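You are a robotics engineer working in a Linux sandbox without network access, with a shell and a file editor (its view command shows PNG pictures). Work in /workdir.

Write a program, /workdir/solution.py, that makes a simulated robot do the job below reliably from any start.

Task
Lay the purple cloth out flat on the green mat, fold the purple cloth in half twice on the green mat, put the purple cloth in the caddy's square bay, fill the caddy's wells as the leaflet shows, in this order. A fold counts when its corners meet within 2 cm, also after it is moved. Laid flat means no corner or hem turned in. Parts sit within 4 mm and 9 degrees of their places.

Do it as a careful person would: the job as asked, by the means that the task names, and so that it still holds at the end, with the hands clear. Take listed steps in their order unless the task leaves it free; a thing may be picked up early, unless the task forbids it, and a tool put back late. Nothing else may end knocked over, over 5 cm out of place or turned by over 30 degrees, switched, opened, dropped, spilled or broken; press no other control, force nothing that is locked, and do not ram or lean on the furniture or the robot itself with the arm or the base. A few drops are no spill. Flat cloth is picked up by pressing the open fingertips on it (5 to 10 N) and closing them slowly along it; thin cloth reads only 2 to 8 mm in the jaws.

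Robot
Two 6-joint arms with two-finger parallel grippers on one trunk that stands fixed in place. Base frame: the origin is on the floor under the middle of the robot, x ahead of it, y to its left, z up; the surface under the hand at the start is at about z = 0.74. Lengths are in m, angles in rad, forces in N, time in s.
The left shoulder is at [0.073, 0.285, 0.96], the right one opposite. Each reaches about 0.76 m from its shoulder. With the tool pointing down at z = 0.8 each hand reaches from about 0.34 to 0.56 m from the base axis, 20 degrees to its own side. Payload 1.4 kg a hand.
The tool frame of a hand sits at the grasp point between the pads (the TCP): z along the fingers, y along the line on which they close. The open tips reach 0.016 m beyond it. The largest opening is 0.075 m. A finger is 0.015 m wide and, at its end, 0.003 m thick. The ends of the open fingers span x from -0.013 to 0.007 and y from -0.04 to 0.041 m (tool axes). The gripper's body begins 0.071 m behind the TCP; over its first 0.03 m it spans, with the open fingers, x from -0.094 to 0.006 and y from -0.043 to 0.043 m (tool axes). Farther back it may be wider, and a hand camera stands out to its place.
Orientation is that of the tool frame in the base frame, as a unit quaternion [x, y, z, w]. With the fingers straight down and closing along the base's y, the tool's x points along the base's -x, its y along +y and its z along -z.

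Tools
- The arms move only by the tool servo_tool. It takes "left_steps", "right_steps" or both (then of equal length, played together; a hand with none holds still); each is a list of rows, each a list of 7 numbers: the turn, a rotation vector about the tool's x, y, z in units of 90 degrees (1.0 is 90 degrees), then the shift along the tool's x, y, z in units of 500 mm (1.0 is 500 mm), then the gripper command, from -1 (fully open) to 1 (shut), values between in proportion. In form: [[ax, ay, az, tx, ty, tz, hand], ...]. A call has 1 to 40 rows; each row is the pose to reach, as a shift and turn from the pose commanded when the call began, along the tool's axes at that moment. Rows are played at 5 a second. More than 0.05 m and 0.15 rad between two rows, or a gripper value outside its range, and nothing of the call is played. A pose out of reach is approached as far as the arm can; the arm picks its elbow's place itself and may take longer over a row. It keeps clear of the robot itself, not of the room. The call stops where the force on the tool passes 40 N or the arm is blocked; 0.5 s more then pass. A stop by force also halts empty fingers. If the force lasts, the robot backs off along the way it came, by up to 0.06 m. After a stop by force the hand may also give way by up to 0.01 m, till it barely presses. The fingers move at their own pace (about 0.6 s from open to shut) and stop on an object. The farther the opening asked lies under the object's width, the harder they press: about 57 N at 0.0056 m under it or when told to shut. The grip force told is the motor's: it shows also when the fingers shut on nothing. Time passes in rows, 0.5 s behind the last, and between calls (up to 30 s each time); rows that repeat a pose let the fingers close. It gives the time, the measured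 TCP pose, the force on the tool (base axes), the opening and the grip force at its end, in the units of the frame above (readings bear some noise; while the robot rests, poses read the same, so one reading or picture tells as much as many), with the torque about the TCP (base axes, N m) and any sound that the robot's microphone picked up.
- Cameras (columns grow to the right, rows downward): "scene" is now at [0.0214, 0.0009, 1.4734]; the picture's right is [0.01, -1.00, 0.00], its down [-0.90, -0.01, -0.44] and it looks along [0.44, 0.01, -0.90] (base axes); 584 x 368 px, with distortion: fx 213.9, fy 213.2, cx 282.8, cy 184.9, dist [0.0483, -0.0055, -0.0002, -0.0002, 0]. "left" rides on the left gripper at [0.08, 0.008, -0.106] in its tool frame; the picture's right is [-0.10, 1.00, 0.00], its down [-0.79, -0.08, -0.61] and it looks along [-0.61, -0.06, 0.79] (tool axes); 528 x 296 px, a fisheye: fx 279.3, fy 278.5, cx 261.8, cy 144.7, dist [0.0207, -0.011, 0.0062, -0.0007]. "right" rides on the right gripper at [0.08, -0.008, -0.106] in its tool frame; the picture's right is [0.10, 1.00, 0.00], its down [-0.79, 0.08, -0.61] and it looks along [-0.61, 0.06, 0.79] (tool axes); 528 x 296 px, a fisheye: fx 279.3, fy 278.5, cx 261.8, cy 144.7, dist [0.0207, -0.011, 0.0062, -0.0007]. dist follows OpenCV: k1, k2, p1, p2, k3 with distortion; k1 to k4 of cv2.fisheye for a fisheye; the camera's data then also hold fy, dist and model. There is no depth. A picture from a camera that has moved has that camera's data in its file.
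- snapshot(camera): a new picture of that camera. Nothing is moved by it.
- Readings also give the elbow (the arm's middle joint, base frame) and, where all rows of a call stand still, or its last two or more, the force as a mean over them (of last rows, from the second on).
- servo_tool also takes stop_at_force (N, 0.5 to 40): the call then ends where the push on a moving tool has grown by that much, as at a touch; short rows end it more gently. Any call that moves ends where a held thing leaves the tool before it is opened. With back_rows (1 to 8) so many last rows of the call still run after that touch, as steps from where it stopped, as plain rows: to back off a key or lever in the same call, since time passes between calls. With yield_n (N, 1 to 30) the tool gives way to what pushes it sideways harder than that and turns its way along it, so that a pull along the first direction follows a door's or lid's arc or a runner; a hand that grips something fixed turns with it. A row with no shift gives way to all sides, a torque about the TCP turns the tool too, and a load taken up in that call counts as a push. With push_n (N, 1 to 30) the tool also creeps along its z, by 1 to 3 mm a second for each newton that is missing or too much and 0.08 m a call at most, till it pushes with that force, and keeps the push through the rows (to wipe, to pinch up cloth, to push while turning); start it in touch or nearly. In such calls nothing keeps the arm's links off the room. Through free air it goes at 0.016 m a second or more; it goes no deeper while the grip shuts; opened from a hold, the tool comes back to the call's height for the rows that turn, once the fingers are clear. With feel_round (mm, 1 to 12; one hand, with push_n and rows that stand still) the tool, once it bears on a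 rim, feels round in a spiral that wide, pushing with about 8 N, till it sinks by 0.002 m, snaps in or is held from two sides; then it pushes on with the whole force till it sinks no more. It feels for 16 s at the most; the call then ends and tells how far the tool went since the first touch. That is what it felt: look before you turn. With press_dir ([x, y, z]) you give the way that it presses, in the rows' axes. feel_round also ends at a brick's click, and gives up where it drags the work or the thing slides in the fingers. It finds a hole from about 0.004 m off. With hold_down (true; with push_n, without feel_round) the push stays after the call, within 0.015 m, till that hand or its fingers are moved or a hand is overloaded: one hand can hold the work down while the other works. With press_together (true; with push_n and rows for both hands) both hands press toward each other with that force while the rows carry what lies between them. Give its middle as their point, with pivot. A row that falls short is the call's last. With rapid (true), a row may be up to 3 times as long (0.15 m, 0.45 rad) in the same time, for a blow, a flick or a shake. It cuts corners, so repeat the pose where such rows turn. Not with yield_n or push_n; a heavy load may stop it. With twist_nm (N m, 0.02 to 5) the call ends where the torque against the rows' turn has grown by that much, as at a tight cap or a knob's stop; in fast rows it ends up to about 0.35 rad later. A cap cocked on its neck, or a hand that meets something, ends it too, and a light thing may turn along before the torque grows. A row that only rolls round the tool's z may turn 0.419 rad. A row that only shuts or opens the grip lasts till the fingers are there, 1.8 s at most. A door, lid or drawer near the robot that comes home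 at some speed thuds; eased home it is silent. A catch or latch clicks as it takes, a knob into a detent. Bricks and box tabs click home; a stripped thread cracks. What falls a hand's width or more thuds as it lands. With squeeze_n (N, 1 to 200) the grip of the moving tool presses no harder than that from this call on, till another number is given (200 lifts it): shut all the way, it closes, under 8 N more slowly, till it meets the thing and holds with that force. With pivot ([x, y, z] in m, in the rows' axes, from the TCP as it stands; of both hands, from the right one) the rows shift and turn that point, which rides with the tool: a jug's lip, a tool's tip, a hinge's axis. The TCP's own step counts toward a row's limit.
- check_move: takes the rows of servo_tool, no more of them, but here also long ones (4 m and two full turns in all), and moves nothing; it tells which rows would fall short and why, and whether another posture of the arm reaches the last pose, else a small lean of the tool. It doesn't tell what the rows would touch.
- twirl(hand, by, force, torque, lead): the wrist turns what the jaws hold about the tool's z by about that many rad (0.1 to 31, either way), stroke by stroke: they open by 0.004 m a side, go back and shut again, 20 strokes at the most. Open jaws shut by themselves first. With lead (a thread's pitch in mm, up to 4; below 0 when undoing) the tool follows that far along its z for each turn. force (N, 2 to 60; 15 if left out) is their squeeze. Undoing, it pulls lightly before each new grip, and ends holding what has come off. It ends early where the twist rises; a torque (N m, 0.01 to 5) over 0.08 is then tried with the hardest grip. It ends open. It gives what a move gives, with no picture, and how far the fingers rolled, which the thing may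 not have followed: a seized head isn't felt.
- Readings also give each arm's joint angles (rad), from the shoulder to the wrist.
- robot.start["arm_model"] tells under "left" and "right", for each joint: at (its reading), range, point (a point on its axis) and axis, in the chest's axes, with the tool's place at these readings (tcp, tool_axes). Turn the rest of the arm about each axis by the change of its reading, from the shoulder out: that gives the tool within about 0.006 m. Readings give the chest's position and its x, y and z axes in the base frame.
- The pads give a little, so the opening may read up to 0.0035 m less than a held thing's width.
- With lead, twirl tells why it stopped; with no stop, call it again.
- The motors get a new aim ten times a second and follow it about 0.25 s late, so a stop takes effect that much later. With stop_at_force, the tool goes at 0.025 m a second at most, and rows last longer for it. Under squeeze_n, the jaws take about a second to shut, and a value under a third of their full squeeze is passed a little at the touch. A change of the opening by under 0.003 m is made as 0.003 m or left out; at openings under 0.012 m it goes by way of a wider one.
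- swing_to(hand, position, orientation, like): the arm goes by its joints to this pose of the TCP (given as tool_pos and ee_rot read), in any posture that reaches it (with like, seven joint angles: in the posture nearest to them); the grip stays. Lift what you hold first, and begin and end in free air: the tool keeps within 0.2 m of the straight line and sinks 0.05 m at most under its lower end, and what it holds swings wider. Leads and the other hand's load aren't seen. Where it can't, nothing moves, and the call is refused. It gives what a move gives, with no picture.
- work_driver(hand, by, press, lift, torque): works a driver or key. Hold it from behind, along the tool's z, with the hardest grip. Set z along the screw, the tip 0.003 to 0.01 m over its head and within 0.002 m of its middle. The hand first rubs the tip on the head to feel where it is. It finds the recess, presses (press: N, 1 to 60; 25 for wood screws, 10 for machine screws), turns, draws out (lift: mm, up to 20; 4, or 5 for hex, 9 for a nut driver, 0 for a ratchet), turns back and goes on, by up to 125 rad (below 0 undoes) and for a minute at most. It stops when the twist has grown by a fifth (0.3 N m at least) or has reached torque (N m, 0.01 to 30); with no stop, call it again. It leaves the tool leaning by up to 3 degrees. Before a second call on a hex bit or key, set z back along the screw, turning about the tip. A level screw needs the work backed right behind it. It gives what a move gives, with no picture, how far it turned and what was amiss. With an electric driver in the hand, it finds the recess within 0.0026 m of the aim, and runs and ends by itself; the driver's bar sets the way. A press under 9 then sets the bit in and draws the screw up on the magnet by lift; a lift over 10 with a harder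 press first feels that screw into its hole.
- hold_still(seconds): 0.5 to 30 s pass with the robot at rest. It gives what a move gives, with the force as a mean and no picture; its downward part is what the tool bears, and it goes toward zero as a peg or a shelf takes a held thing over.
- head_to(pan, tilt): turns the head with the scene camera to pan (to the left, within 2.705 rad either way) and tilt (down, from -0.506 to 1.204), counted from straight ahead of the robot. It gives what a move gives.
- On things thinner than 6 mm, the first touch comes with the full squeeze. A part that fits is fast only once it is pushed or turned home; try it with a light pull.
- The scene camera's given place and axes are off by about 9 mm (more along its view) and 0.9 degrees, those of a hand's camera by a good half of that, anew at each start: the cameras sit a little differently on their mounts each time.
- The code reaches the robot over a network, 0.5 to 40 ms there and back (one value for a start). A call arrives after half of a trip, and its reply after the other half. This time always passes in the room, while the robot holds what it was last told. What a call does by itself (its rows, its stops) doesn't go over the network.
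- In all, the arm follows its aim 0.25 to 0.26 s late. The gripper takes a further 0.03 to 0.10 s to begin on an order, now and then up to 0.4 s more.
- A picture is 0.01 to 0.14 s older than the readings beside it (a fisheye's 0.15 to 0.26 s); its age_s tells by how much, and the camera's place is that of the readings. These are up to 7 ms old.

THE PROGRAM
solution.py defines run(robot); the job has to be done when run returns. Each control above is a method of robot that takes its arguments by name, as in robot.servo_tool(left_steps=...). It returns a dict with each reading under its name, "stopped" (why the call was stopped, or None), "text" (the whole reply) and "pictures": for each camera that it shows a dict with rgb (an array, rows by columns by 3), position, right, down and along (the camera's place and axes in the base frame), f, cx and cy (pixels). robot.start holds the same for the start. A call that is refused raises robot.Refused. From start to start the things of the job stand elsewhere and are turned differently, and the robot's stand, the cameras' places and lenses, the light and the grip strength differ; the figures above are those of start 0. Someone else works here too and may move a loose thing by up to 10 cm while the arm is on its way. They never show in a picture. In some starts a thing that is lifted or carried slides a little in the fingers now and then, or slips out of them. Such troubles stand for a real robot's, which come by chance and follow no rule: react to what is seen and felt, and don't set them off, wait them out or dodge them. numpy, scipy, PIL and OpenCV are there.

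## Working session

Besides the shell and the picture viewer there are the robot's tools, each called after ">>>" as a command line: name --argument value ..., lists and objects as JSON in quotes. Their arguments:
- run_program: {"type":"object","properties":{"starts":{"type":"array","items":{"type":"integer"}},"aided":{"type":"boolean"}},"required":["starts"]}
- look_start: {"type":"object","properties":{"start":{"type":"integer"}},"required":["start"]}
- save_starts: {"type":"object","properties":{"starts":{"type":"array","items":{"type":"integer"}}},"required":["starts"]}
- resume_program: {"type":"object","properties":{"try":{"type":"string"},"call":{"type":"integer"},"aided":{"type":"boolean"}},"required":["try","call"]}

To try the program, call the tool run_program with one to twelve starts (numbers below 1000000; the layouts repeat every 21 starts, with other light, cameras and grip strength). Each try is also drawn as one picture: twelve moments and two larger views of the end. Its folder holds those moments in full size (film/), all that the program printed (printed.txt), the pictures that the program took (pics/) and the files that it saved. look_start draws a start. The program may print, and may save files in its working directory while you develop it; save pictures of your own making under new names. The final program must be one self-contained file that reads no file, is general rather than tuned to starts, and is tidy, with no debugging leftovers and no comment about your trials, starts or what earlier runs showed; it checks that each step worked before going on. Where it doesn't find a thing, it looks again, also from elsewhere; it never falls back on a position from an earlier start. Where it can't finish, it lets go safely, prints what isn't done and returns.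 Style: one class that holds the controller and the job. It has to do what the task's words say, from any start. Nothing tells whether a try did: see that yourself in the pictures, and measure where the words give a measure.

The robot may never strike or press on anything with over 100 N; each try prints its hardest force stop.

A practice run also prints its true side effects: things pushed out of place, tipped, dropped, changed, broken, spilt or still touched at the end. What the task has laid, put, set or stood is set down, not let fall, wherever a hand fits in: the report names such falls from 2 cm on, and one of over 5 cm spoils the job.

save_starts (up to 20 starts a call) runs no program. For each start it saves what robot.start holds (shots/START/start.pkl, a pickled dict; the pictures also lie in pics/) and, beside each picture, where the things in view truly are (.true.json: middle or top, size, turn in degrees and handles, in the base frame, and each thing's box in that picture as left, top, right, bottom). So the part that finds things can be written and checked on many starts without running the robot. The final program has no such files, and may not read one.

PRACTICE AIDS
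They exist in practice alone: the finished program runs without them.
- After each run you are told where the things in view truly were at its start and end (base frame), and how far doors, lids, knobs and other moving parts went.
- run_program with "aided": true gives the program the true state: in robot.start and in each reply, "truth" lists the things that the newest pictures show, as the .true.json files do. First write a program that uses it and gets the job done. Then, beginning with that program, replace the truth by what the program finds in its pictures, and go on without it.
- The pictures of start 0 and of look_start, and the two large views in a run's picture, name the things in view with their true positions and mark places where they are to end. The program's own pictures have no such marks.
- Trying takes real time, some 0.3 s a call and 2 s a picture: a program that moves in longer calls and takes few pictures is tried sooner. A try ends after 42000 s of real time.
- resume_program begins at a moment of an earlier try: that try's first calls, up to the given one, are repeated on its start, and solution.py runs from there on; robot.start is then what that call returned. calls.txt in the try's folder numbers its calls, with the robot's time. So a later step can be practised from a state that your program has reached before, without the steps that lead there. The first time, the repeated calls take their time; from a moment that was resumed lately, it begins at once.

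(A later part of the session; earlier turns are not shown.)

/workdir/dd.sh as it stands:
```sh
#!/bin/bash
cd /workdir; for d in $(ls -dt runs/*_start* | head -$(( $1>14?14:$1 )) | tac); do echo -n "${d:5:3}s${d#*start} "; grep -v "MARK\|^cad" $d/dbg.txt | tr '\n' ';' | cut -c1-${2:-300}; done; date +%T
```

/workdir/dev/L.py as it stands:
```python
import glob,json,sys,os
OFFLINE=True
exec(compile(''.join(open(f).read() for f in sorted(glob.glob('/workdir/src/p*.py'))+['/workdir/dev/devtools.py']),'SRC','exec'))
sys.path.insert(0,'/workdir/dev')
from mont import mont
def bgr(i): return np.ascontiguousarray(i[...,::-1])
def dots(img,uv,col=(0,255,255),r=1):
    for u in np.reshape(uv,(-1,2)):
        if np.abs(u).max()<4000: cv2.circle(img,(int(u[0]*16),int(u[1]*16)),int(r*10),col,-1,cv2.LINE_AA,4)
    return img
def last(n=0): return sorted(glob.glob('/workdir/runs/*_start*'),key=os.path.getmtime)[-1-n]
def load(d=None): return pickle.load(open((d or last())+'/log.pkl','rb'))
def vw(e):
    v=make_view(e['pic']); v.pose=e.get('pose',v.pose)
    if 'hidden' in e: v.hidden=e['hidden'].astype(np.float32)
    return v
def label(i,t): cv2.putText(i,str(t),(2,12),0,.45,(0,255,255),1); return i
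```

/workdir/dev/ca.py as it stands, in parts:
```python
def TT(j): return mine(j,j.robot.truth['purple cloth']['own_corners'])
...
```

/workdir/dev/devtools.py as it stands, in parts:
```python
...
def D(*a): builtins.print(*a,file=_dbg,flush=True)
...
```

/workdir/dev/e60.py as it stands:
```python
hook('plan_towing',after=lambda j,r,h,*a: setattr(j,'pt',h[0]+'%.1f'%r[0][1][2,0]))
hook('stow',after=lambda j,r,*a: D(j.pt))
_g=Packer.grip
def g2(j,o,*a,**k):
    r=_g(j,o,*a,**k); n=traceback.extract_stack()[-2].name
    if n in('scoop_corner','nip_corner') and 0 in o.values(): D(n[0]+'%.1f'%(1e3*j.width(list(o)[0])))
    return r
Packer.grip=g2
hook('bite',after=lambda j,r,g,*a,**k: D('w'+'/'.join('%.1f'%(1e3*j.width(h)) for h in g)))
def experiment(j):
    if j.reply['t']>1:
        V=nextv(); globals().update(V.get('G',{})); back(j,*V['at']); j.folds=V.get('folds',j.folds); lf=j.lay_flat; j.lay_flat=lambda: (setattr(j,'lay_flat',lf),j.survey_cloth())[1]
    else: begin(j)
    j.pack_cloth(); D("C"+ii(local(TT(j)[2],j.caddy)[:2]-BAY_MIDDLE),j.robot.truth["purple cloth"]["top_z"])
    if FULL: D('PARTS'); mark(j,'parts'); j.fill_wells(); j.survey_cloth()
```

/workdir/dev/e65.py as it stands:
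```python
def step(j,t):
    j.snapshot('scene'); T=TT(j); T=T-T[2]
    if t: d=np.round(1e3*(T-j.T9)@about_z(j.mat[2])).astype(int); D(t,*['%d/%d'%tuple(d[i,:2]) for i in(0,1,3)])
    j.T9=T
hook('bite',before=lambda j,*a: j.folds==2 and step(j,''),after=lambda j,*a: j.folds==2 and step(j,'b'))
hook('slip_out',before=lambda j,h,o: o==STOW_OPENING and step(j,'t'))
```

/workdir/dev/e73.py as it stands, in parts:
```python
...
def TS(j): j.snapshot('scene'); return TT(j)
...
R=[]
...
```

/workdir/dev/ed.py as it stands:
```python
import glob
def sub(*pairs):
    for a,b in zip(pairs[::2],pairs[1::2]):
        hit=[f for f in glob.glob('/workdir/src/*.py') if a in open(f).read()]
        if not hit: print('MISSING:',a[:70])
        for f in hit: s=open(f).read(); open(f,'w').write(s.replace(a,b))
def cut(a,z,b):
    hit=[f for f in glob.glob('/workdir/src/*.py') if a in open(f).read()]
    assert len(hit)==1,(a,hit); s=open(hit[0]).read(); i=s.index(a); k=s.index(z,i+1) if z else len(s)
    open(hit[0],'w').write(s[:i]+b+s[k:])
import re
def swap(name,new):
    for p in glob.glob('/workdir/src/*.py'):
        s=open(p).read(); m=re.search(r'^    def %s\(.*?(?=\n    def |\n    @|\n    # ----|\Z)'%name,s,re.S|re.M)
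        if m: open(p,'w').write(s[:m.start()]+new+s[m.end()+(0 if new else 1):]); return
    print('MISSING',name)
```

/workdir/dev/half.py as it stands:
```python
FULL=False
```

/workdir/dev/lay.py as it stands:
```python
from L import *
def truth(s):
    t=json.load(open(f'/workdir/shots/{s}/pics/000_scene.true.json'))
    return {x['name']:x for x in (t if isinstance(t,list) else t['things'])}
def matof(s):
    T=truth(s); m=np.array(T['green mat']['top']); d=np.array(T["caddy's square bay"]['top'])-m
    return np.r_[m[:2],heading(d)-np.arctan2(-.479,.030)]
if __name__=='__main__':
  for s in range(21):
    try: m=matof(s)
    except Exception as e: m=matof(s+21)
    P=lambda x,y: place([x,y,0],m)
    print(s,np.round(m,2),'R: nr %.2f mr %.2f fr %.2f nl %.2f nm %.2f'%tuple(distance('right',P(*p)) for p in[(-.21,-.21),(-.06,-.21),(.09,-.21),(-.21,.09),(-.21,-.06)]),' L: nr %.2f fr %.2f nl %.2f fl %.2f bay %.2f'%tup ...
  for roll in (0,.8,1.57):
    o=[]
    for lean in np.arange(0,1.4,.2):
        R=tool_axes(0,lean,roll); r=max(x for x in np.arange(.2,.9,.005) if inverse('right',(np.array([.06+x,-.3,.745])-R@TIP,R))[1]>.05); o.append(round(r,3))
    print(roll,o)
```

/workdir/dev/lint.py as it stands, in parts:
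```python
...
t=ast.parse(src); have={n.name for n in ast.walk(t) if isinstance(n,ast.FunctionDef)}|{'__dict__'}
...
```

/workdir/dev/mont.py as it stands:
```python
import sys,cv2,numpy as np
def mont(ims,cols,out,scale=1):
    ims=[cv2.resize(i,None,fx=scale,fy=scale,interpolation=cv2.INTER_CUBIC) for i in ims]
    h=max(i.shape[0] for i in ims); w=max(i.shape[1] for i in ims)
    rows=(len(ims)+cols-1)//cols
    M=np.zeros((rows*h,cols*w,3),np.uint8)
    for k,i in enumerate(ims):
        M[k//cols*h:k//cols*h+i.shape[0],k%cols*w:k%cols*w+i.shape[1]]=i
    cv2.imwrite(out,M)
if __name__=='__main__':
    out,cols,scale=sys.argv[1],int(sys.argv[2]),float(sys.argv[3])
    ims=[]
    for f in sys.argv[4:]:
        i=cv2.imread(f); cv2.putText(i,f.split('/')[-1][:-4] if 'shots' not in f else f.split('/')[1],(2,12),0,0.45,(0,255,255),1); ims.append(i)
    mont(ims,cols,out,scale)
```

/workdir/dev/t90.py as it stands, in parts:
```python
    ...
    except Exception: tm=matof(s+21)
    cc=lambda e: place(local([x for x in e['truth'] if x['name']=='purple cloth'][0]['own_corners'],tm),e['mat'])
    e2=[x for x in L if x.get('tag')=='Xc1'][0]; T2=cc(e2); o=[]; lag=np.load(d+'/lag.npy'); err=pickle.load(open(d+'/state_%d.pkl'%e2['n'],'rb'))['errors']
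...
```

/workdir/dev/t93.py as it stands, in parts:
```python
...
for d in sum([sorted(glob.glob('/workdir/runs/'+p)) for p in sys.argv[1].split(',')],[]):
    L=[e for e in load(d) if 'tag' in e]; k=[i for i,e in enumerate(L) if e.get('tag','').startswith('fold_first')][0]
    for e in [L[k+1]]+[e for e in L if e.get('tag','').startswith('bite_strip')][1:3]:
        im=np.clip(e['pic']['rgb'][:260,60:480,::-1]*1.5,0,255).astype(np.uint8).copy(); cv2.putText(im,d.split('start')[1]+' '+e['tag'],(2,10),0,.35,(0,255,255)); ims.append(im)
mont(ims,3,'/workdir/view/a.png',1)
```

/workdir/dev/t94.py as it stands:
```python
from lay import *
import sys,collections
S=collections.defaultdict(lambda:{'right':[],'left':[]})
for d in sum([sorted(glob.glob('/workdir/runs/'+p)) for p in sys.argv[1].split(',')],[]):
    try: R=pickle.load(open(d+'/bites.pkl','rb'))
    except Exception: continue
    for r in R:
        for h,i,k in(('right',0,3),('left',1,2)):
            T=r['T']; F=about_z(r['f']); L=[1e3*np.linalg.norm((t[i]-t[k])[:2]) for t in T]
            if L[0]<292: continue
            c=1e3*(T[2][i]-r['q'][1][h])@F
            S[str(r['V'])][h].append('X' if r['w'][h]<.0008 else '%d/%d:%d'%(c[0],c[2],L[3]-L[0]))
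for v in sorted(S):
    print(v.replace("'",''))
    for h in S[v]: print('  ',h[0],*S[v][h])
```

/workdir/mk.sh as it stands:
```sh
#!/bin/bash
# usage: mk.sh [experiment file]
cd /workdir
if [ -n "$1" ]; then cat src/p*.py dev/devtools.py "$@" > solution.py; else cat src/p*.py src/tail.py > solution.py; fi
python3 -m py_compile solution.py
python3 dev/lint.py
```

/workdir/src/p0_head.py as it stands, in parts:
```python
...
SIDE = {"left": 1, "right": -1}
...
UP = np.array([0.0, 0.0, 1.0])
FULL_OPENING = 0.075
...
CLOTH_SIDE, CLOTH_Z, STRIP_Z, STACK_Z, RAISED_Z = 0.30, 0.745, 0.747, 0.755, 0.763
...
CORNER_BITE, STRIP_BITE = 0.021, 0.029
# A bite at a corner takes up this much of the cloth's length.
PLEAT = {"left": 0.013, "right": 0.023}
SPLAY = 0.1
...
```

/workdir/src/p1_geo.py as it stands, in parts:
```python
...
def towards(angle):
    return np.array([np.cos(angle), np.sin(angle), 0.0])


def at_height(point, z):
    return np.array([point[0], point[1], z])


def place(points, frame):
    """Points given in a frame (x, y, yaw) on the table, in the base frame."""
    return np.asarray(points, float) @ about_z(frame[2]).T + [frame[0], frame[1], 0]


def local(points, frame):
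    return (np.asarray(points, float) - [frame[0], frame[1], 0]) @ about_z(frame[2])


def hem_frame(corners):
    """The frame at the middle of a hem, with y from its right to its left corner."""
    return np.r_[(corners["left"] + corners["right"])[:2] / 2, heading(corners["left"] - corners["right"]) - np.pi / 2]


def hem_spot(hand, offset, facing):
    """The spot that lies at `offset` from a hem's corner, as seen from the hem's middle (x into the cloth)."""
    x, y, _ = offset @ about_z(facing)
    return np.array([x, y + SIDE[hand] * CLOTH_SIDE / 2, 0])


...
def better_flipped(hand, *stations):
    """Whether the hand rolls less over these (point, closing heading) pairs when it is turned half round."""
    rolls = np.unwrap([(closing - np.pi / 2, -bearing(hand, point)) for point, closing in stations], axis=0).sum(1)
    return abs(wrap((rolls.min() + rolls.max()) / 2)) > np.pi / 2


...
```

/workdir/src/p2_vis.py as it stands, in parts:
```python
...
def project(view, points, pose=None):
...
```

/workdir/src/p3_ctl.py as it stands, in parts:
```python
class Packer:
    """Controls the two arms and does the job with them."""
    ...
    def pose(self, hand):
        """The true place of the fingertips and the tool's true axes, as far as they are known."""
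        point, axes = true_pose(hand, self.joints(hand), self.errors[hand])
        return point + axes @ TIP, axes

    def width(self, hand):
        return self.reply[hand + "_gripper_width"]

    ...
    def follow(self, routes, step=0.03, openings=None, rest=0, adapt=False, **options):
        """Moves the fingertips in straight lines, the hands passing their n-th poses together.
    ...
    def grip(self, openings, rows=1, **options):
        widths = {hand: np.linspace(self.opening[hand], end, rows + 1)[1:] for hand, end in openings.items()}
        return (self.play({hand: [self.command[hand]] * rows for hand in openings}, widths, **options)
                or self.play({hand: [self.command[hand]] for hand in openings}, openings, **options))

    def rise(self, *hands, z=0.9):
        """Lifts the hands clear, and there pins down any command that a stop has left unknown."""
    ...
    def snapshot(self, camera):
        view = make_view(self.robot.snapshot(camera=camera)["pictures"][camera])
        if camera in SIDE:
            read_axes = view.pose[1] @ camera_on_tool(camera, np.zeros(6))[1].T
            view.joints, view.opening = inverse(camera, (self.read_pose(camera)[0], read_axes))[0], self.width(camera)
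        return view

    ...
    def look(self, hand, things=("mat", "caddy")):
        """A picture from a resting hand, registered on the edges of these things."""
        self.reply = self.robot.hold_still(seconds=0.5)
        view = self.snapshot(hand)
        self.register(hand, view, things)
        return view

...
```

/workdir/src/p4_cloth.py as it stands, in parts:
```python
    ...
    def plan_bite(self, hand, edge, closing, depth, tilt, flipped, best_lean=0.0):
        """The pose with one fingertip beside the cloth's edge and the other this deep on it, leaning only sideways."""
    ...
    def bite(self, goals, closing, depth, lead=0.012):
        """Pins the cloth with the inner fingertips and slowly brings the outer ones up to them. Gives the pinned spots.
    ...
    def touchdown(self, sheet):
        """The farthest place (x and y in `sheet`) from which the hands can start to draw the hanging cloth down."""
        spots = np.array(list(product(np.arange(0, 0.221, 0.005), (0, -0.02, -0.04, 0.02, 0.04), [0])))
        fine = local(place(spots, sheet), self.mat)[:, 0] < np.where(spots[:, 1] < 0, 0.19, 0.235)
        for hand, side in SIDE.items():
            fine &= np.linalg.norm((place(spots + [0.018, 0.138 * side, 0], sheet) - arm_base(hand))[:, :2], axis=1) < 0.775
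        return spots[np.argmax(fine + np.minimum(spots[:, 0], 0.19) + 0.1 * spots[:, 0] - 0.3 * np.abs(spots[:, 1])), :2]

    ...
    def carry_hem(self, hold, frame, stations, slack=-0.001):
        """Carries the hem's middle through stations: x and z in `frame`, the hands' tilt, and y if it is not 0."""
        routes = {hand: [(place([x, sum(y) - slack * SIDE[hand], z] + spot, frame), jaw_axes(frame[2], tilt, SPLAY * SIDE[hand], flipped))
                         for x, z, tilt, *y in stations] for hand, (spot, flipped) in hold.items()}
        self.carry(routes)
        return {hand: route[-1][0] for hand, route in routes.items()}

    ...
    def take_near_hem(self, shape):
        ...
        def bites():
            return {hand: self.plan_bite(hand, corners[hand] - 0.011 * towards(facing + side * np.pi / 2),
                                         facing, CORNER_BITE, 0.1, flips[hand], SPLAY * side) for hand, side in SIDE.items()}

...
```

>>> run_program --starts '[233,234,235,236,237,239,241,243,245,247]' --aided true

```text
start 233: the program ran to its end; ended at 569 s after 607 calls; force stops 0; side effects: none; picture: runs/200_start233/film.png
truly, at the start (base frame, m): purple cloth middle [0.501, 0.01, 0.749], its own corners [[0.594, -0.045, 0.762], [0.322, 0.05, 0.766], [0.378, 0.042, 0.748], [0.668, 0.048, 0.743]], 43% lying open; green mat top [0.548, 0.301, 0.741], turned -89.0 degrees; caddy's square bay top [0.585, -0.177, 0.745], turned -89.0 degrees; wax tin middle [0.412, -0.128, 0.76], turned -57.0 degrees; chrome paste tin middle [0.372, -0.392, 0.76], turned -126.0 degrees; alloy polish bottle middle [0.427, -0.319, 0.782], turned -61.0 degrees; touch-up paint bottle middle [0.361, -0.295, 0.77], turned 110.0 degrees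; visor spray bottle middle [0.364, -0.221, 0.785], turned -42.0 degrees; saddle soap bottle middle [0.31, -0.083, 0.78], turned 64.0 degrees; spoke brush middle [0.422, -0.212, 0.777], turned 42.0 degrees; caddy middle [0.586, -0.238, 0.755], turned -89.0 degrees
truly, at the end (base frame, m):

start 234: the program ran to its end; ended at 663 s after 688 calls; force stops 0; side effects: none; picture: runs/200_start234/film.png
truly, at the start (base frame, m): purple cloth middle [0.547, 0.027, 0.749], its own corners [[0.631, -0.041, 0.762], [0.375, 0.091, 0.766], [0.43, 0.075, 0.748], [0.718, 0.041, 0.743]], 43% lying open; green mat top [0.633, 0.309, 0.741], turned -97.0 degrees; caddy's square bay top [0.605, -0.17, 0.745], turned -97.0 degrees; wax tin middle [0.457, -0.186, 0.76], turned -97.0 degrees; chrome paste tin middle [0.376, -0.358, 0.76], turned -109.0 degrees; alloy polish bottle middle [0.419, -0.284, 0.782], turned -168.0 degrees; touch-up paint bottle middle [0.451, -0.083, 0.77], turned -45.0 degrees; visor spray bottle middle [0.367, -0.117, 0.785], turned 2.0 degrees; saddle soap bottle middle [0.354, -0.186, 0.78], turned 33.0 degrees; spoke brush middle [0.329, -0.271, 0.777], turned 82.0 degrees
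truly, at the end (base frame, m):

start 235: the program ran to its end; ended at 591 s after 604 calls; force stops 0; side effects: none; picture: runs/200_start235/film.png
truly, at the start (base frame, m): purple cloth middle [0.485, 0.067, 0.749], its own corners [[0.561, -0.01, 0.762], [0.322, 0.151, 0.766], [0.375, 0.129, 0.748], [0.656, 0.061, 0.743]], 43% lying open; green mat top [0.604, 0.336, 0.741], turned -104.0 degrees; caddy's square bay top [0.519, -0.136, 0.745], turned -104.0 degrees; wax tin middle [0.35, -0.135, 0.76], turned 37.0 degrees; chrome paste tin middle [0.296, -0.302, 0.76], turned -45.0 degrees; alloy polish bottle middle [0.336, -0.237, 0.782], turned -118.0 degrees; touch-up paint bottle middle [0.283, -0.121, 0.77], turned 80.0 degrees; visor spray bottle middle [0.225, -0.309, 0.785], turned 80.0 degrees; saddle soap bottle middle [0.289, -0.025, 0.78], turned -131.0 degrees; spoke brush middle [0.202, -0.25, 0.777], turned 137.0 degrees; caddy middle [0.504, -0.195, 0.755], turned -104.0 degrees
truly, at the end (base frame, m):

start 236: the program ran to its end; ended at 503 s after 518 calls; force stops 1, the hardest at 40 N; side effects: none; picture: runs/200_start236/film.png
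truly, at the start (base frame, m): purple cloth middle [0.496, 0.03, 0.749], its own corners [[0.598, -0.005, 0.762], [0.313, 0.033, 0.766], [0.369, 0.037, 0.748], [0.652, 0.101, 0.743]], 43% lying open; green mat top [0.483, 0.324, 0.741], turned -77.0 degrees; caddy's square bay top [0.617, -0.136, 0.745], turned -77.0 degrees; wax tin middle [0.435, -0.325, 0.76], turned 78.0 degrees; chrome paste tin middle [0.519, -0.397, 0.76], turned 119.0 degrees; alloy polish bottle middle [0.332, -0.085, 0.782], turned -128.0 degrees; touch-up paint bottle middle [0.457, -0.171, 0.77], turned 120.0 degrees; visor spray bottle middle [0.402, -0.161, 0.785], turned -155.0 degrees; saddle soap bottle middle [0.453, -0.089, 0.78], turned -150.0 degrees; spoke brush middle [0.43, -0.229, 0.777], turned -91.0 degrees
truly, at the end (base frame, m):

start 237: the program ran to its end; ended at 516 s after 524 calls; force stops 0; side effects: none; picture: runs/200_start237/film.png
truly, at the start (base frame, m): purple cloth middle [0.402, -0.211, 0.749], its own corners [[0.491, -0.272, 0.762], [0.225, -0.161, 0.766], [0.281, -0.172, 0.748], [0.571, -0.183, 0.743]], 43% lying open; green mat top [0.465, 0.076, 0.741], turned -92.0 degrees; caddy's square bay top [0.475, -0.403, 0.745], turned -92.0 degrees; wax tin middle [0.285, -0.437, 0.76], turned 117.0 degrees; chrome paste tin middle [0.298, -0.593, 0.76], turned 167.0 degrees; alloy polish bottle middle [0.216, -0.639, 0.782], turned -40.0 degrees; touch-up paint bottle middle [0.237, -0.309, 0.77], turned 69.0 degrees; visor spray bottle middle [0.25, -0.529, 0.785], turned 114.0 degrees; saddle soap bottle middle [0.312, -0.524, 0.78], turned -96.0 degrees; spoke brush middle [0.217, -0.38, 0.777], turned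 -76.0 degrees; caddy middle [0.473, -0.464, 0.755], turned -92.0 degrees
truly, at the end (base frame, m):

start 239: the program ran to its end; ended at 560 s after 568 calls; force stops 0; side effects: none; picture: runs/200_start239/film.png
truly, at the start (base frame, m): purple cloth middle [0.429, 0.107, 0.749], its own corners [[0.517, 0.046, 0.762], [0.253, 0.159, 0.766], [0.308, 0.148, 0.748], [0.598, 0.133, 0.743]], 43% lying open; green mat top [0.495, 0.394, 0.741], turned -93.0 degrees; caddy's square bay top [0.5, -0.085, 0.745], turned -93.0 degrees; wax tin middle [0.306, -0.125, 0.76], turned 164.0 degrees; chrome paste tin middle [0.352, -0.001, 0.76], turned 111.0 degrees; alloy polish bottle middle [0.244, -0.031, 0.782], turned 36.0 degrees; touch-up paint bottle middle [0.243, -0.194, 0.77], turned -21.0 degrees; visor spray bottle middle [0.348, -0.193, 0.785], turned 21.0 degrees; saddle soap bottle middle [0.261, -0.256, 0.78], turned -136.0 degrees; spoke brush middle [0.338, -0.313, 0.777], turned -81.0 degrees; caddy middle [0.496, -0.146, 0.755], turned -93.0 degrees
truly, at the end (base frame, m):

start 241: the program ran to its end; ended at 523 s after 548 calls; force stops 0; side effects: none; picture: runs/200_start241/film.png
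truly, at the start (base frame, m): purple cloth middle [0.482, 0.069, 0.749], its own corners [[0.571, 0.008, 0.762], [0.306, 0.12, 0.766], [0.362, 0.109, 0.748], [0.652, 0.096, 0.743]], 43% lying open; green mat top [0.548, 0.356, 0.741], turned -93.0 degrees; caddy's square bay top [0.554, -0.123, 0.745], turned -93.0 degrees; wax tin middle [0.314, -0.125, 0.76], turned -27.0 degrees; chrome paste tin middle [0.35, -0.248, 0.76], turned -39.0 degrees; alloy polish bottle middle [0.312, -0.05, 0.782], turned 32.0 degrees; touch-up paint bottle middle [0.354, -0.328, 0.77], turned 153.0 degrees; visor spray bottle middle [0.404, -0.327, 0.785], turned -62.0 degrees; saddle soap bottle middle [0.417, -0.05, 0.78], turned 150.0 degrees; spoke brush middle [0.394, -0.154, 0.777], turned 117.0 degrees; caddy middle [0.551, -0.184, 0.755], turned -93.0 degrees
truly, at the end (base frame, m):

start 243: the program ran to its end; ended at 469 s after 498 calls; force stops 0; side effects: none; picture: runs/200_start243/film.png
truly, at the start (base frame, m): purple cloth middle [0.425, -0.22, 0.749], its own corners [[0.515, -0.279, 0.762], [0.247, -0.174, 0.766], [0.303, -0.184, 0.748], [0.593, -0.188, 0.743]], 43% lying open; green mat top [0.481, 0.069, 0.741], turned -91.0 degrees; caddy's square bay top [0.502, -0.41, 0.745], turned -91.0 degrees; wax tin middle [0.354, -0.432, 0.76], turned -89.0 degrees; chrome paste tin middle [0.328, -0.62, 0.76], turned 100.0 degrees; alloy polish bottle middle [0.352, -0.337, 0.782], turned -26.0 degrees; touch-up paint bottle middle [0.353, -0.501, 0.77], turned -58.0 degrees; visor spray bottle middle [0.258, -0.597, 0.785], turned 107.0 degrees; saddle soap bottle middle [0.259, -0.447, 0.78], turned 88.0 degrees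; spoke brush middle [0.245, -0.385, 0.777], turned -16.0 degrees; caddy middle [0.501, -0.471, 0.755], turned -91.0 degrees
truly, at the end (base frame, m):

start 245: the program ran to its end; ended at 602 s after 630 calls; force stops 0; side effects: none; picture: runs/200_start245/film.png
truly, at the start (base frame, m): purple cloth middle [0.511, 0.047, 0.749], its own corners [[0.604, -0.008, 0.762], [0.332, 0.086, 0.766], [0.388, 0.079, 0.748], [0.678, 0.085, 0.743]], 43% lying open; green mat top [0.557, 0.338, 0.741], turned -89.0 degrees; caddy's square bay top [0.596, -0.14, 0.745], turned -89.0 degrees; wax tin middle [0.418, -0.08, 0.76], turned -17.0 degrees; chrome paste tin middle [0.442, -0.241, 0.76], turned 85.0 degrees; alloy polish bottle middle [0.447, -0.323, 0.782], turned -72.0 degrees; touch-up paint bottle middle [0.341, -0.212, 0.77], turned 87.0 degrees; visor spray bottle middle [0.353, -0.359, 0.785], turned 80.0 degrees; saddle soap bottle middle [0.401, -0.165, 0.78], turned -20.0 degrees; spoke brush middle [0.331, -0.023, 0.777], turned 53.0 degrees
truly, at the end (base frame, m):

start 247: the program ran to its end; ended at 541 s after 569 calls; force stops 1, the hardest at 40 N; side effects: none; picture: runs/200_start247/film.png
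truly, at the start (base frame, m): purple cloth middle [0.491, -0.181, 0.749], its own corners [[0.589, -0.226, 0.762], [0.309, -0.16, 0.766], [0.366, -0.162, 0.748], [0.654, -0.126, 0.743]], 43% lying open; green mat top [0.507, 0.113, 0.741], turned -83.0 degrees; caddy's square bay top [0.595, -0.359, 0.745], turned -83.0 degrees; wax tin middle [0.443, -0.525, 0.76], turned 32.0 degrees; chrome paste tin middle [0.366, -0.461, 0.76], turned -83.0 degrees; alloy polish bottle middle [0.317, -0.226, 0.782], turned -176.0 degrees; touch-up paint bottle middle [0.447, -0.423, 0.77], turned -144.0 degrees; visor spray bottle middle [0.449, -0.604, 0.785], turned -143.0 degrees; saddle soap bottle middle [0.365, -0.397, 0.78], turned 143.0 degrees; spoke brush middle [0.441, -0.335, 0.777], turned 30.0 degrees
truly, at the end (base frame, m):
```

```bash
cd /workdir/dev && python3 t94.py '200_*'; cd ..; ./dd.sh 10 160
```

```text
{ins: 11, d: 14}
   r -3/-1:-1 -1/-4:-12 -2/6:-1 -3/-8:0 -2/-3:-4 -1/-1:-6 4/-13:-15 0/-2:0 -2/-3:3 -4/0:-3 -2/0:-1 X -1/-4:-21 X -23/-45:-3 -2/-2:2 -25/-48:0
   l -1/7:0 -1/7:-2 -1/6:0 -1/10:0 -1/9:1 0/5:-1 0/4:-2 0/7:0 -1/7:0 0/2:0 -1/7:-2 -1/8:-1 -1/10:1 -1/8:-1 0/9:-4 0/9:0 0/8:-4 0/9:0 0/13:0
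{ins: 11, d: 18, lead: 12}
   r -2/1:-4 -3/7:-3 -1/0:-1 -1/-2:-1 -2/0:-1 -3/7:1 -3/-2:1 -6/8:0 -5/1:1 -2/7:1 -2/8:1 X -3/2:0 -1/0:-4 -3/7:-3
   l -2/12:3 -1/9:-2 -1/12:2 -1/10:0 -2/14:2 -2/12:1 -1/10:3 -1/10:2 X -1/9:-1 0/9:-2 -1/13:2 -2/12:0 -2/13:0 0/13:-1 0/12:-1 0/8:0 0/12:0 0/13:0
{ins: 11, d: 18, tilt: 0.3}
   r -2/-1:-4 -1/0:-2 -2/-1:-6 -3/0:-7 -1/-3:-2 X -19/-38:-5 -1/-2:-5 X X 0/1:-3 -2/-2:-8 -5/8:-5 -4/5:-2 0/0:1 -21/-35:-1 X -2/0:0 X X
   l -3/7:-1 X -2/2:2 -3/9:0 -1/1:0 -2/7:-2 0/3:-7 0/6:-1 X X -2/4:0 -3/9:-1 -4/6:1 -3/8:0 X X -2/6:-6 X X
{ins: 11, d: 21}
   r -3/9:-6 -3/8:-2 -3/6:-6 -3/7:-4 -2/11:2 -2/7:0 -1/6:-1 -2/1:1 -4/5:-4 -4/0:-7 -4/8:0 -2/7:2 -2/4:-2 -1/6:-1 -2/2:-6 -2/5:-5 -3/7:-1 -3/8:0
   l -2/12:0 -2/14:1 -1/17:-3 -2/13:0 -1/6:-5 -1/14:0 -1/13:0 0/12:-1 -2/10:0 -1/14:0 -1/13:1 -1/16:2 -2/8:-6 -2/14:0 -1/12:0 0/13:0 -1/13:1 0/13:0 0/13:-1
{ins: 24, d: 18}
   r -2/-4:-1 -2/5:-3 -2/0:-3 -2/8:-2 -3/9:0 -3/8:1 -1/-3:1 -4/8:-4 -4/9:0 -3/9:2 -3/-3:0 -2/-1:0 -1/-1:-6 -3/1:-2 -1/-7:0 -2/-2:0
   l -1/12:0 -1/14:0 -1/14:1 -1/14:1 -1/14:1 -2/14:-2 -2/15:0 0/17:0 2/5:1 -1/13:1 0/16:3 -1/15:0 -2/15:1 -1/15:0 0/15:-1 -1/16:1 0/8:-1 0/17:0 -1/17:0
{ins: 36, d: 14}
   r X X X -14/-21:0 X -8/-14:1 -9/-11:2 X X -4/2:1 X -1/-3:-1 -6/-3:-1 X -24/-50:-1 X -5/-4:-1 X X
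   l X X 2/3:0 -4/11:0 X 1/0:0 X 2/11:0 X 4/17:-2 0/7:1 0/13:-1 X X 3/5:-1 X X X 2/12:0
{ins: 36, d: 19}
   r -5/12:0 0/-18:-2 -3/-6:-2 -2/-6:-6 0/3:2 -7/7:-3 -8/-12:0 -10/7:0 -6/-13:-12 -11/-5:4 -13/-9:-1 -8/9:0 0/11:-1 -1/6:0 -4/-5:0 -8/-5:0 6/0:-7 X
   l -2/17:0 -2/18:0 -1/20:0 -2/17:0 -1/18:0 -1/18:4 -2/19:1 1/19:1 0/13:0 5/17:-1 -6/-3:0 -1/19:0 -2/14:1 -2/22:2 3/19:1 5/9:0 -2/12:1 6/24:0 3/22:-1
{ins: 5, d: 18}
   r -3/2:-1 -3/9:-1 -1/2:-7 -3/7:-1 -2/1:0 0/0:-4 -2/6:-2 -3/9:1 -5/4:0 -5/0:0 -2/9:1 -4/5:1 -2/0:-1 -3/7:2 -3/10:-2 -2/0:-2
   l -1/11:1 -1/11:0 0/7:-3 -1/12:-1 -1/12:-2 -1/12:-1 -1/9:0 -1/12:0 -1/10:-1 -1/13:1 -1/7:-6 -1/12:-2 -1/12:0 -2/13:-1 -1/14:0 0/14:0 -1/11:0 -1/12:-2 0/10:-2 0/15:1
200s243 @78 open 1.0 s285;!100 3r held thing left too;!194 4l held thing left too;!242 3r held thing left too;!415 3r held thing left too;!463 3r held thing left too;
200s236 !55  r:meet the other ar;@79 open 1.0 s294;!127 2l force on tool passe;!135 3r held thing left too;
200s237 @84 open 0.99 s286;!152 3l held thing left too;!325 4r held thing left too;!373 3r held thing left too;
200s241 WRONG alloy (-30 6) U;@78 open 0.99 s294;!331 4l held thing left too;
200s247 @77 open 0.97 s285;!147 7l force on tool passe;!223 4l held thing left too;!393 4r held thing left too;!503 4r held thing left too;!556 4r held thing left too;
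200s239 @77 open 0.98 s289;!467 4r held thing left too;
200s233 !54  r:meet the other ar;@77 open 0.99 s290;!280 3l held thing left too;!497 4l held thing left too;!560 3l held thing left too;
200s235 @78 open 0.99 s291;!553 5r held thing left too;
200s245 @76 open 0.98 s278;!209 3r held thing left too;!325 4r held thing left too;!543 3l held thing left too;!617 3r held thing left too;
200s234 @79 open 1.0 s292;!212 3r held thing left too;!530 3r held thing left too;
05:58:51
```

```bash
cd /workdir/dev && cat > t95.py <<'E'
from lay import *
from mont import *
import sys
ims=[]
for d in sum([sorted(glob.glob('/workdir/runs/'+p)) for p in sys.argv[1].split(',')],[]):
    s=int(d.split('start')[1])%21
    try: tm=matof(s)
    except Exception: tm=matof(s+21)
    L=[e for e in load(d) if 'tag' in e]; k=[i for i,e in enumerate(L) if e.get('tag','').startswith('fold_first')][0]
    for e in (L[k-1],L[k+1]):
        v=vw(e); T=place(local([x for x in e['truth'] if x['name']=='purple cloth'][0]['own_corners'],tm),e['mat']); c=project(v,T)[0]; z=2.6; H=60 if e is L[k+1] else 48; z=156/H
        A=np.array([[z,0,z*(H-c[0])],[0,z,z*(H-c[1]+(25 if H==60 else 0))]]); im=cv2.warpAffine(np.clip(v.rgb[...,::-1]*1.5,0,255).astype(np.uint8),A,(312,)*2,flags=cv2.INTER_CUBIC)
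        cv2.circle(im,tuple((A@[*c,1]).astype(int)),1,(0,255,255),-1); cv2.putText(im,d.split('start')[1]+' '+e['tag'],(2,10),0,.35,(0,255,255)); ims.append(im)
mont(ims,6,'/workdir/view/a.png',.75)
E
python3 t95.py 199_start212,199_start214,199_start215,199_start227,199_start226,199_start208,199_start220,199_start221,199_start223
```

```text
(no output)
```

View /workdir/view/a.png

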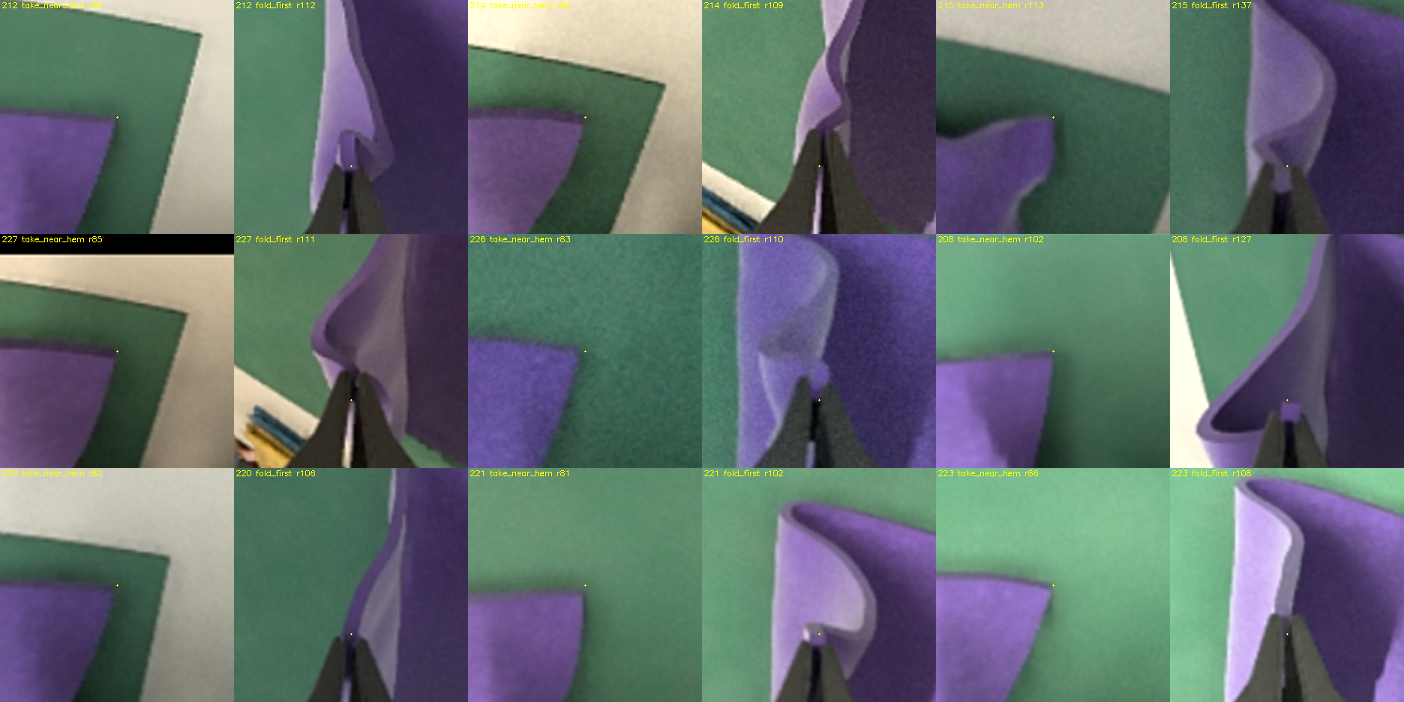

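```bash
cd /workdir && cat > dev/e74.py <<'E'
VAR=[dict(ins=11,d=21),dict(ins=4,d=20),dict(ins=24,d=21),dict(ins=11,d=21,sp=.4),dict(ins=8,d=18,lead=12),dict(ins=11,d=21,sp=-.15)]
def trial(j,V):
    global SPLAY
    T=TS(j); c={'right':T[0],'left':T[1]}; f=hem_frame(c)[2]; d=V['d']/1e3; fl={h:better_flipped(h,(c[h],f)) for h in SIDE}
    G={h:j.plan_bite(h,at_height(c[h],CLOTH_Z)-V['ins']/1e3*towards(f+s*np.pi/2),f,d,V.get('tilt',.1),fl[h],V.get('sp',.1)*s) for h,s in SIDE.items()}
    j.follow({h:[(p+.06*UP,a)] for h,(p,a) in G.items()},.03,dict.fromkeys(G,FULL_OPENING),adapt=True)
    for h in SIDE: j.look(h)
    pin=j.bite(G,f,d,V.get('lead',5)/1e3); w={h:j.width(h) for h in G}; r=dict(V=V,f=f,T=[T],pin=pin,w=w,q=[],fl=fl,ax={h:G[h][1] for h in G}); R.append(r)
    def rec(cam='scene'):
        v=j.snapshot(cam); r['T'].append(TT(j)); r['q'].append({h:j.pose(h) for h in G}); pickle.dump(R,open('bites.pkl','wb'))
        if cam!='scene': r['im']=v.rgb
    hold={h:(hem_spot(h,pin[h]-c[h],f)*[0,1,0]+[.013,0,0],fl[h]) for h in SIDE}; sheet=j.sheet
    j.carry_hem(hold,hem_frame(c),[(0,.8,.3)],.003); rec()
    j.carry_hem(hold,sheet,[(0,1.05,.3),(-.08,1.045,.3)]); j.reply=j.robot.hold_still(seconds=1.); rec('right')
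    try:
        for SPLAY in(-.2,.45): j.carry_hem(hold,sheet,[(-.08,1.045,.3)]); rec()
    finally: SPLAY=.1
    run_up,aside=j.touchdown(sheet); j.carry_hem(hold,sheet,[(run_up,1.045,.8,aside)]); j.reply=j.robot.hold_still(seconds=1.)
    j.carry_hem(hold,sheet,[(run_up-s*(run_up+.146),z,.8-.5*s,aside*max(1-s/.8,0)) for s,z in((.3,.995),(.57,.94),(.79,.87),(.92,.81),(1,.756))])
    j.grip(dict.fromkeys(G,.03),3); j.rise(*G,z=.8); rec()
NT=15
E
cat > dev/t96.py <<'E'
from lay import *
import sys,collections
S=collections.defaultdict(list)
for d in sum([sorted(glob.glob('/workdir/runs/'+p)) for p in sys.argv[1].split(',')],[]):
    try: R=pickle.load(open(d+'/bites.pkl','rb'))
    except Exception: continue
    for r in R:
        T=r['T']; L=lambda t,i,k: round(300-1e3*np.linalg.norm(t[i]-t[k]))
        S[str(r['V'])].append('X' if len(T)<5 else '%d>%d,%d,%d'%(L(T[0],0,3),L(T[2],0,3),L(T[3],0,3),L(T[4],0,3))+('>%d'%L(T[5],0,3) if len(T)>5 else '')+('(B%d)'%L(T[2],1,2) if L(T[2],1,2)>6 else ''))
for v in sorted(S): print(v.replace("'",''),*S[v])
E
./mk.sh dev/cl.py dev/pa.py dev/ca.py dev/half.py dev/e73.py dev/e74.py
```

```text
(no output)
```

>>> run_program --starts '[233,234,236,237,241,243]' --aided true

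```text
start 233: the program ran to its end; ended at 824 s after 618 calls; force stops 0; side effects: none; picture: runs/201_start233/film.png
truly, at the start (base frame, m): purple cloth middle [0.501, 0.01, 0.749], its own corners [[0.594, -0.045, 0.762], [0.322, 0.05, 0.766], [0.378, 0.042, 0.748], [0.668, 0.048, 0.743]], 43% lying open; green mat top [0.548, 0.301, 0.741], turned -89.0 degrees; caddy's square bay top [0.585, -0.177, 0.745], turned -89.0 degrees; wax tin middle [0.412, -0.128, 0.76], turned -57.0 degrees; chrome paste tin middle [0.372, -0.392, 0.76], turned -126.0 degrees; alloy polish bottle middle [0.427, -0.319, 0.782], turned -61.0 degrees; touch-up paint bottle middle [0.361, -0.295, 0.77], turned 110.0 degrees; visor spray bottle middle [0.364, -0.221, 0.785], turned -42.0 degrees; saddle soap bottle middle [0.31, -0.083, 0.78], turned 64.0 degrees; spoke brush middle [0.422, -0.212, 0.777], turned 42.0 degrees; caddy middle [0.586, -0.238, 0.755], turned -89.0 degrees
truly, at the end (base frame, m):

start 234: the program ran to its end; ended at 824 s after 612 calls; force stops 0; side effects: none; picture: runs/201_start234/film.png
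truly, at the start (base frame, m): purple cloth middle [0.547, 0.027, 0.749], its own corners [[0.631, -0.041, 0.762], [0.375, 0.091, 0.766], [0.43, 0.075, 0.748], [0.718, 0.041, 0.743]], 43% lying open; green mat top [0.633, 0.309, 0.741], turned -97.0 degrees; caddy's square bay top [0.605, -0.17, 0.745], turned -97.0 degrees; wax tin middle [0.457, -0.186, 0.76], turned -97.0 degrees; chrome paste tin middle [0.376, -0.358, 0.76], turned -109.0 degrees; alloy polish bottle middle [0.419, -0.284, 0.782], turned -168.0 degrees; touch-up paint bottle middle [0.451, -0.083, 0.77], turned -45.0 degrees; visor spray bottle middle [0.367, -0.117, 0.785], turned 2.0 degrees; saddle soap bottle middle [0.354, -0.186, 0.78], turned 33.0 degrees; spoke brush middle [0.329, -0.271, 0.777], turned 82.0 degrees
truly, at the end (base frame, m):

start 236: the program ran to its end; ended at 791 s after 593 calls; force stops 0; side effects: none; picture: runs/201_start236/film.png
truly, at the start (base frame, m): purple cloth middle [0.496, 0.03, 0.749], its own corners [[0.598, -0.005, 0.762], [0.313, 0.033, 0.766], [0.369, 0.037, 0.748], [0.652, 0.101, 0.743]], 43% lying open; green mat top [0.483, 0.324, 0.741], turned -77.0 degrees; caddy's square bay top [0.617, -0.136, 0.745], turned -77.0 degrees; wax tin middle [0.435, -0.325, 0.76], turned 78.0 degrees; chrome paste tin middle [0.519, -0.397, 0.76], turned 119.0 degrees; alloy polish bottle middle [0.332, -0.085, 0.782], turned -128.0 degrees; touch-up paint bottle middle [0.457, -0.171, 0.77], turned 120.0 degrees; visor spray bottle middle [0.402, -0.161, 0.785], turned -155.0 degrees; saddle soap bottle middle [0.453, -0.089, 0.78], turned -150.0 degrees; spoke brush middle [0.43, -0.229, 0.777], turned -91.0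 degrees
truly, at the end (base frame, m):

start 237: the program ran to its end; ended at 779 s after 592 calls; force stops 0; side effects: none; picture: runs/201_start237/film.png
truly, at the start (base frame, m): purple cloth middle [0.402, -0.211, 0.749], its own corners [[0.491, -0.272, 0.762], [0.225, -0.161, 0.766], [0.281, -0.172, 0.748], [0.571, -0.183, 0.743]], 43% lying open; green mat top [0.465, 0.076, 0.741], turned -92.0 degrees; caddy's square bay top [0.475, -0.403, 0.745], turned -92.0 degrees; wax tin middle [0.285, -0.437, 0.76], turned 117.0 degrees; chrome paste tin middle [0.298, -0.593, 0.76], turned 167.0 degrees; alloy polish bottle middle [0.216, -0.639, 0.782], turned -40.0 degrees; touch-up paint bottle middle [0.237, -0.309, 0.77], turned 69.0 degrees; visor spray bottle middle [0.25, -0.529, 0.785], turned 114.0 degrees; saddle soap bottle middle [0.312, -0.524, 0.78], turned -96.0 degrees; spoke brush middle [0.217, -0.38, 0.777], turned -76.0 degrees; caddy middle [0.473, -0.464, 0.755], turned -92.0 degrees
truly, at the end (base frame, m):

start 241: the program ran to its end; ended at 808 s after 606 calls; force stops 0; side effects: none; picture: runs/201_start241/film.png
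truly, at the start (base frame, m): purple cloth middle [0.482, 0.069, 0.749], its own corners [[0.571, 0.008, 0.762], [0.306, 0.12, 0.766], [0.362, 0.109, 0.748], [0.652, 0.096, 0.743]], 43% lying open; green mat top [0.548, 0.356, 0.741], turned -93.0 degrees; caddy's square bay top [0.554, -0.123, 0.745], turned -93.0 degrees; wax tin middle [0.314, -0.125, 0.76], turned -27.0 degrees; chrome paste tin middle [0.35, -0.248, 0.76], turned -39.0 degrees; alloy polish bottle middle [0.312, -0.05, 0.782], turned 32.0 degrees; touch-up paint bottle middle [0.354, -0.328, 0.77], turned 153.0 degrees; visor spray bottle middle [0.404, -0.327, 0.785], turned -62.0 degrees; saddle soap bottle middle [0.417, -0.05, 0.78], turned 150.0 degrees; spoke brush middle [0.394, -0.154, 0.777], turned 117.0 degrees; caddy middle [0.551, -0.184, 0.755], turned -93.0 degrees
truly, at the end (base frame, m):

start 243: the program ran to its end; ended at 768 s after 587 calls; force stops 0; side effects: none; picture: runs/201_start243/film.png
truly, at the start (base frame, m): purple cloth middle [0.425, -0.22, 0.749], its own corners [[0.515, -0.279, 0.762], [0.247, -0.174, 0.766], [0.303, -0.184, 0.748], [0.593, -0.188, 0.743]], 43% lying open; green mat top [0.481, 0.069, 0.741], turned -91.0 degrees; caddy's square bay top [0.502, -0.41, 0.745], turned -91.0 degrees; wax tin middle [0.354, -0.432, 0.76], turned -89.0 degrees; chrome paste tin middle [0.328, -0.62, 0.76], turned 100.0 degrees; alloy polish bottle middle [0.352, -0.337, 0.782], turned -26.0 degrees; touch-up paint bottle middle [0.353, -0.501, 0.77], turned -58.0 degrees; visor spray bottle middle [0.258, -0.597, 0.785], turned 107.0 degrees; saddle soap bottle middle [0.259, -0.447, 0.78], turned 88.0 degrees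; spoke brush middle [0.245, -0.385, 0.777], turned -16.0 degrees; caddy middle [0.501, -0.471, 0.755], turned -91.0 degrees
truly, at the end (base frame, m):
```

```bash
cd /workdir/dev && python3 t96.py '201_*'; cd ..; ./dd.sh 6 160
```

```text
{ins: 11, d: 21, sp: -0.15} 2>45,41,49>7 0>22,19,28>2 0>21,16,30>-1 0>8,7,9>-2 3>10,10,12>0 1>8,8,8>-2 5>37,31,45>12 -1>44,36,46>12 -1>43,36,45>10 -2>44,37,48>19 2>24,21,33>5 0>12,7,23>2(B8) -2>11,10,11>-1(B7) 11>40,41,44>3 -1>10,10,9>-2 4>24,15,37>6 3>15,14,28>4(B10)
{ins: 11, d: 21, sp: 0.4} 15>3,3,5>-1 5>6,4,11>-2(B7) -3>8,9,9>-1(B10) X 6>16,16,19>7 6>5,3,9>-1 -2>8,3,18>-2(B9) 1>10,8,12>9 4>-1,-1,8>-2(B8) 0>19,19,19>3(B9) 1>11,9,14>-1(B8) -2>9,9,16>6 5>0,0,11>-1 2>0,-1,11>-1
{ins: 11, d: 21} 6>36,31,41>6 2>39,37,47>6 -1>25,22,25>-1 -2>8,6,9>-2 0>11,12,13>1(B7) -2>9,8,14>-1 9>35,29,43>5 7>32,25,36>6 14>36,27,54>7 5>4,2,16>1 2>6,3,16>2 -1>19,17,20>0 3>14,13,17>0 -2>13,11,18>-1 6>25,17,46>8 4>22,17,33>6
{ins: 24, d: 21} 3>44,39,47>22 0>41,38,47>5 1>11,10,13>-3 0>18,17,23>-1 4>41,34,54>9 0>7,3,10>-2 0>5,7,19>1 3>34,28,43>4 -1>20,16,24>0 -1>27,19,30>1 -3>1,-1,5>-2 3>26,19,41>7 7>26,17,37>2
{ins: 4, d: 20} 6>32,27,38>3 6>34,28,39>0 -1>11,11,15>0 -2>11,12,13>1 1>12,12,14>0 5>29,22,36>4 6>9,6,14>0 6>26,16,40>0 1>6,5,12>3 0>11,11,13>-1 0>10,12,12>-1 7>20,11,37>3 6>18,12,29>7
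{ins: 8, d: 18, lead: 12} -1>9,9,12>0 -2>7,7,10>0 3>10,9,10>0 -1>12,14,13>3 -2>18,14,20>1 7>30,24,33>5 -1>9,6,12>-1 -2>27,22,28>-1 X 7>1,-1,11>2 -2>4,1,12>0 1>10,9,12>-2 3>24,23,26>13 -1>14,12,17>-1 6>20,14,31>4 -1>32,23,45>3 -1>14,5,29>0
201s237 @78 open 1.0 s287;!99 3r held thing left too;the cloth slipped out of the fingers;!114  l:meet the other ar;!120  l:meet the other ar r:meet the other ar;!121  
201s243 @82 open 0.98 s281;!107  l:meet the other ar;!184  l:meet the other ar r:meet the other ar;!190 2l arm was blocked (ar l:meet the other ar r:meet the other ar;s
201s236 @79 open 1.0 s294;
201s241 WRONG alloy (-30 6) U;@77 open 0.99 s294;
201s234 @79 open 1.0 s290;!479 4r held thing left too;the cloth slipped out of the fingers;
201s233 !55  r:meet the other ar;@79 open 1.0 s297;
06:33:48
```

```bash
cd /workdir/dev && python3 - <<'E'
from ed import *
sub('facing, CORNER_BITE, 0.1, flips[hand], SPLAY * side)','facing, CORNER_BITE, 0.1, flips[hand], BITE_LEAN[hand])',
'PLEAT = {"left": 0.013, "right": 0.023}','PLEAT = {"left": 0.013, "right": 0.018}\n# A hand that leans outwards as it bites keeps the side hem taut once it has straightened up.\nBITE_LEAN = {"left": 0.1, "right": -0.45}')
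from lay import *
for d in sorted(glob.glob('/workdir/runs/199_*')+glob.glob('/workdir/runs/20[01]_*')):
    e=[e for e in load(d) if e.get('tag','').startswith('Xc')][1]; T=np.array([x for x in e['truth'] if x['name']=='purple cloth'][0]['own_corners'])
    print('%d/%d/%d/%d'%tuple(300-1e3*np.linalg.norm(T-np.roll(T,-1,0),axis=1)),end=' ')
E
cd ..; cat > dev/e72.py <<'E'
_ch=Packer.carry_hem
def ch2(j,hold,frame,st,*a):
    if traceback.extract_stack()[-2].name=='fold_first' and len(st)==4:
        j.snapshot('scene'); T=TT(j); D('h%.0f'%(300-1e3*np.linalg.norm(T[0]-T[3])))
    return _ch(j,hold,frame,st,*a)
Packer.carry_hem=ch2
E
./mk.sh dev/cl.py dev/pa.py dev/ca.py dev/half.py dev/e60.py dev/e65.py dev/e72.py
```

```text
3/14/19/3 24/7/-1/-2 7/3/0/-1 7/4/0/1 16/2/0/1 10/5/1/18 3/1/0/-2 5/-1/0/5 6/1/0/0 5/2/0/2 14/0/0/1 8/3/0/1 9/2/0/2 8/1/0/0 9/3/0/1 5/0/-1/4 13/0/0/-3 10/3/0/0 5/1/-1/3 14/0/-1/-3 9/5/22/-2 10/5/-1/15 2/0/-1/1 10/2/0/3 4/0/0/5 13/3/0/-3 5/4/0/0 18/1/0/-3 NO ATTR pt 2188
```

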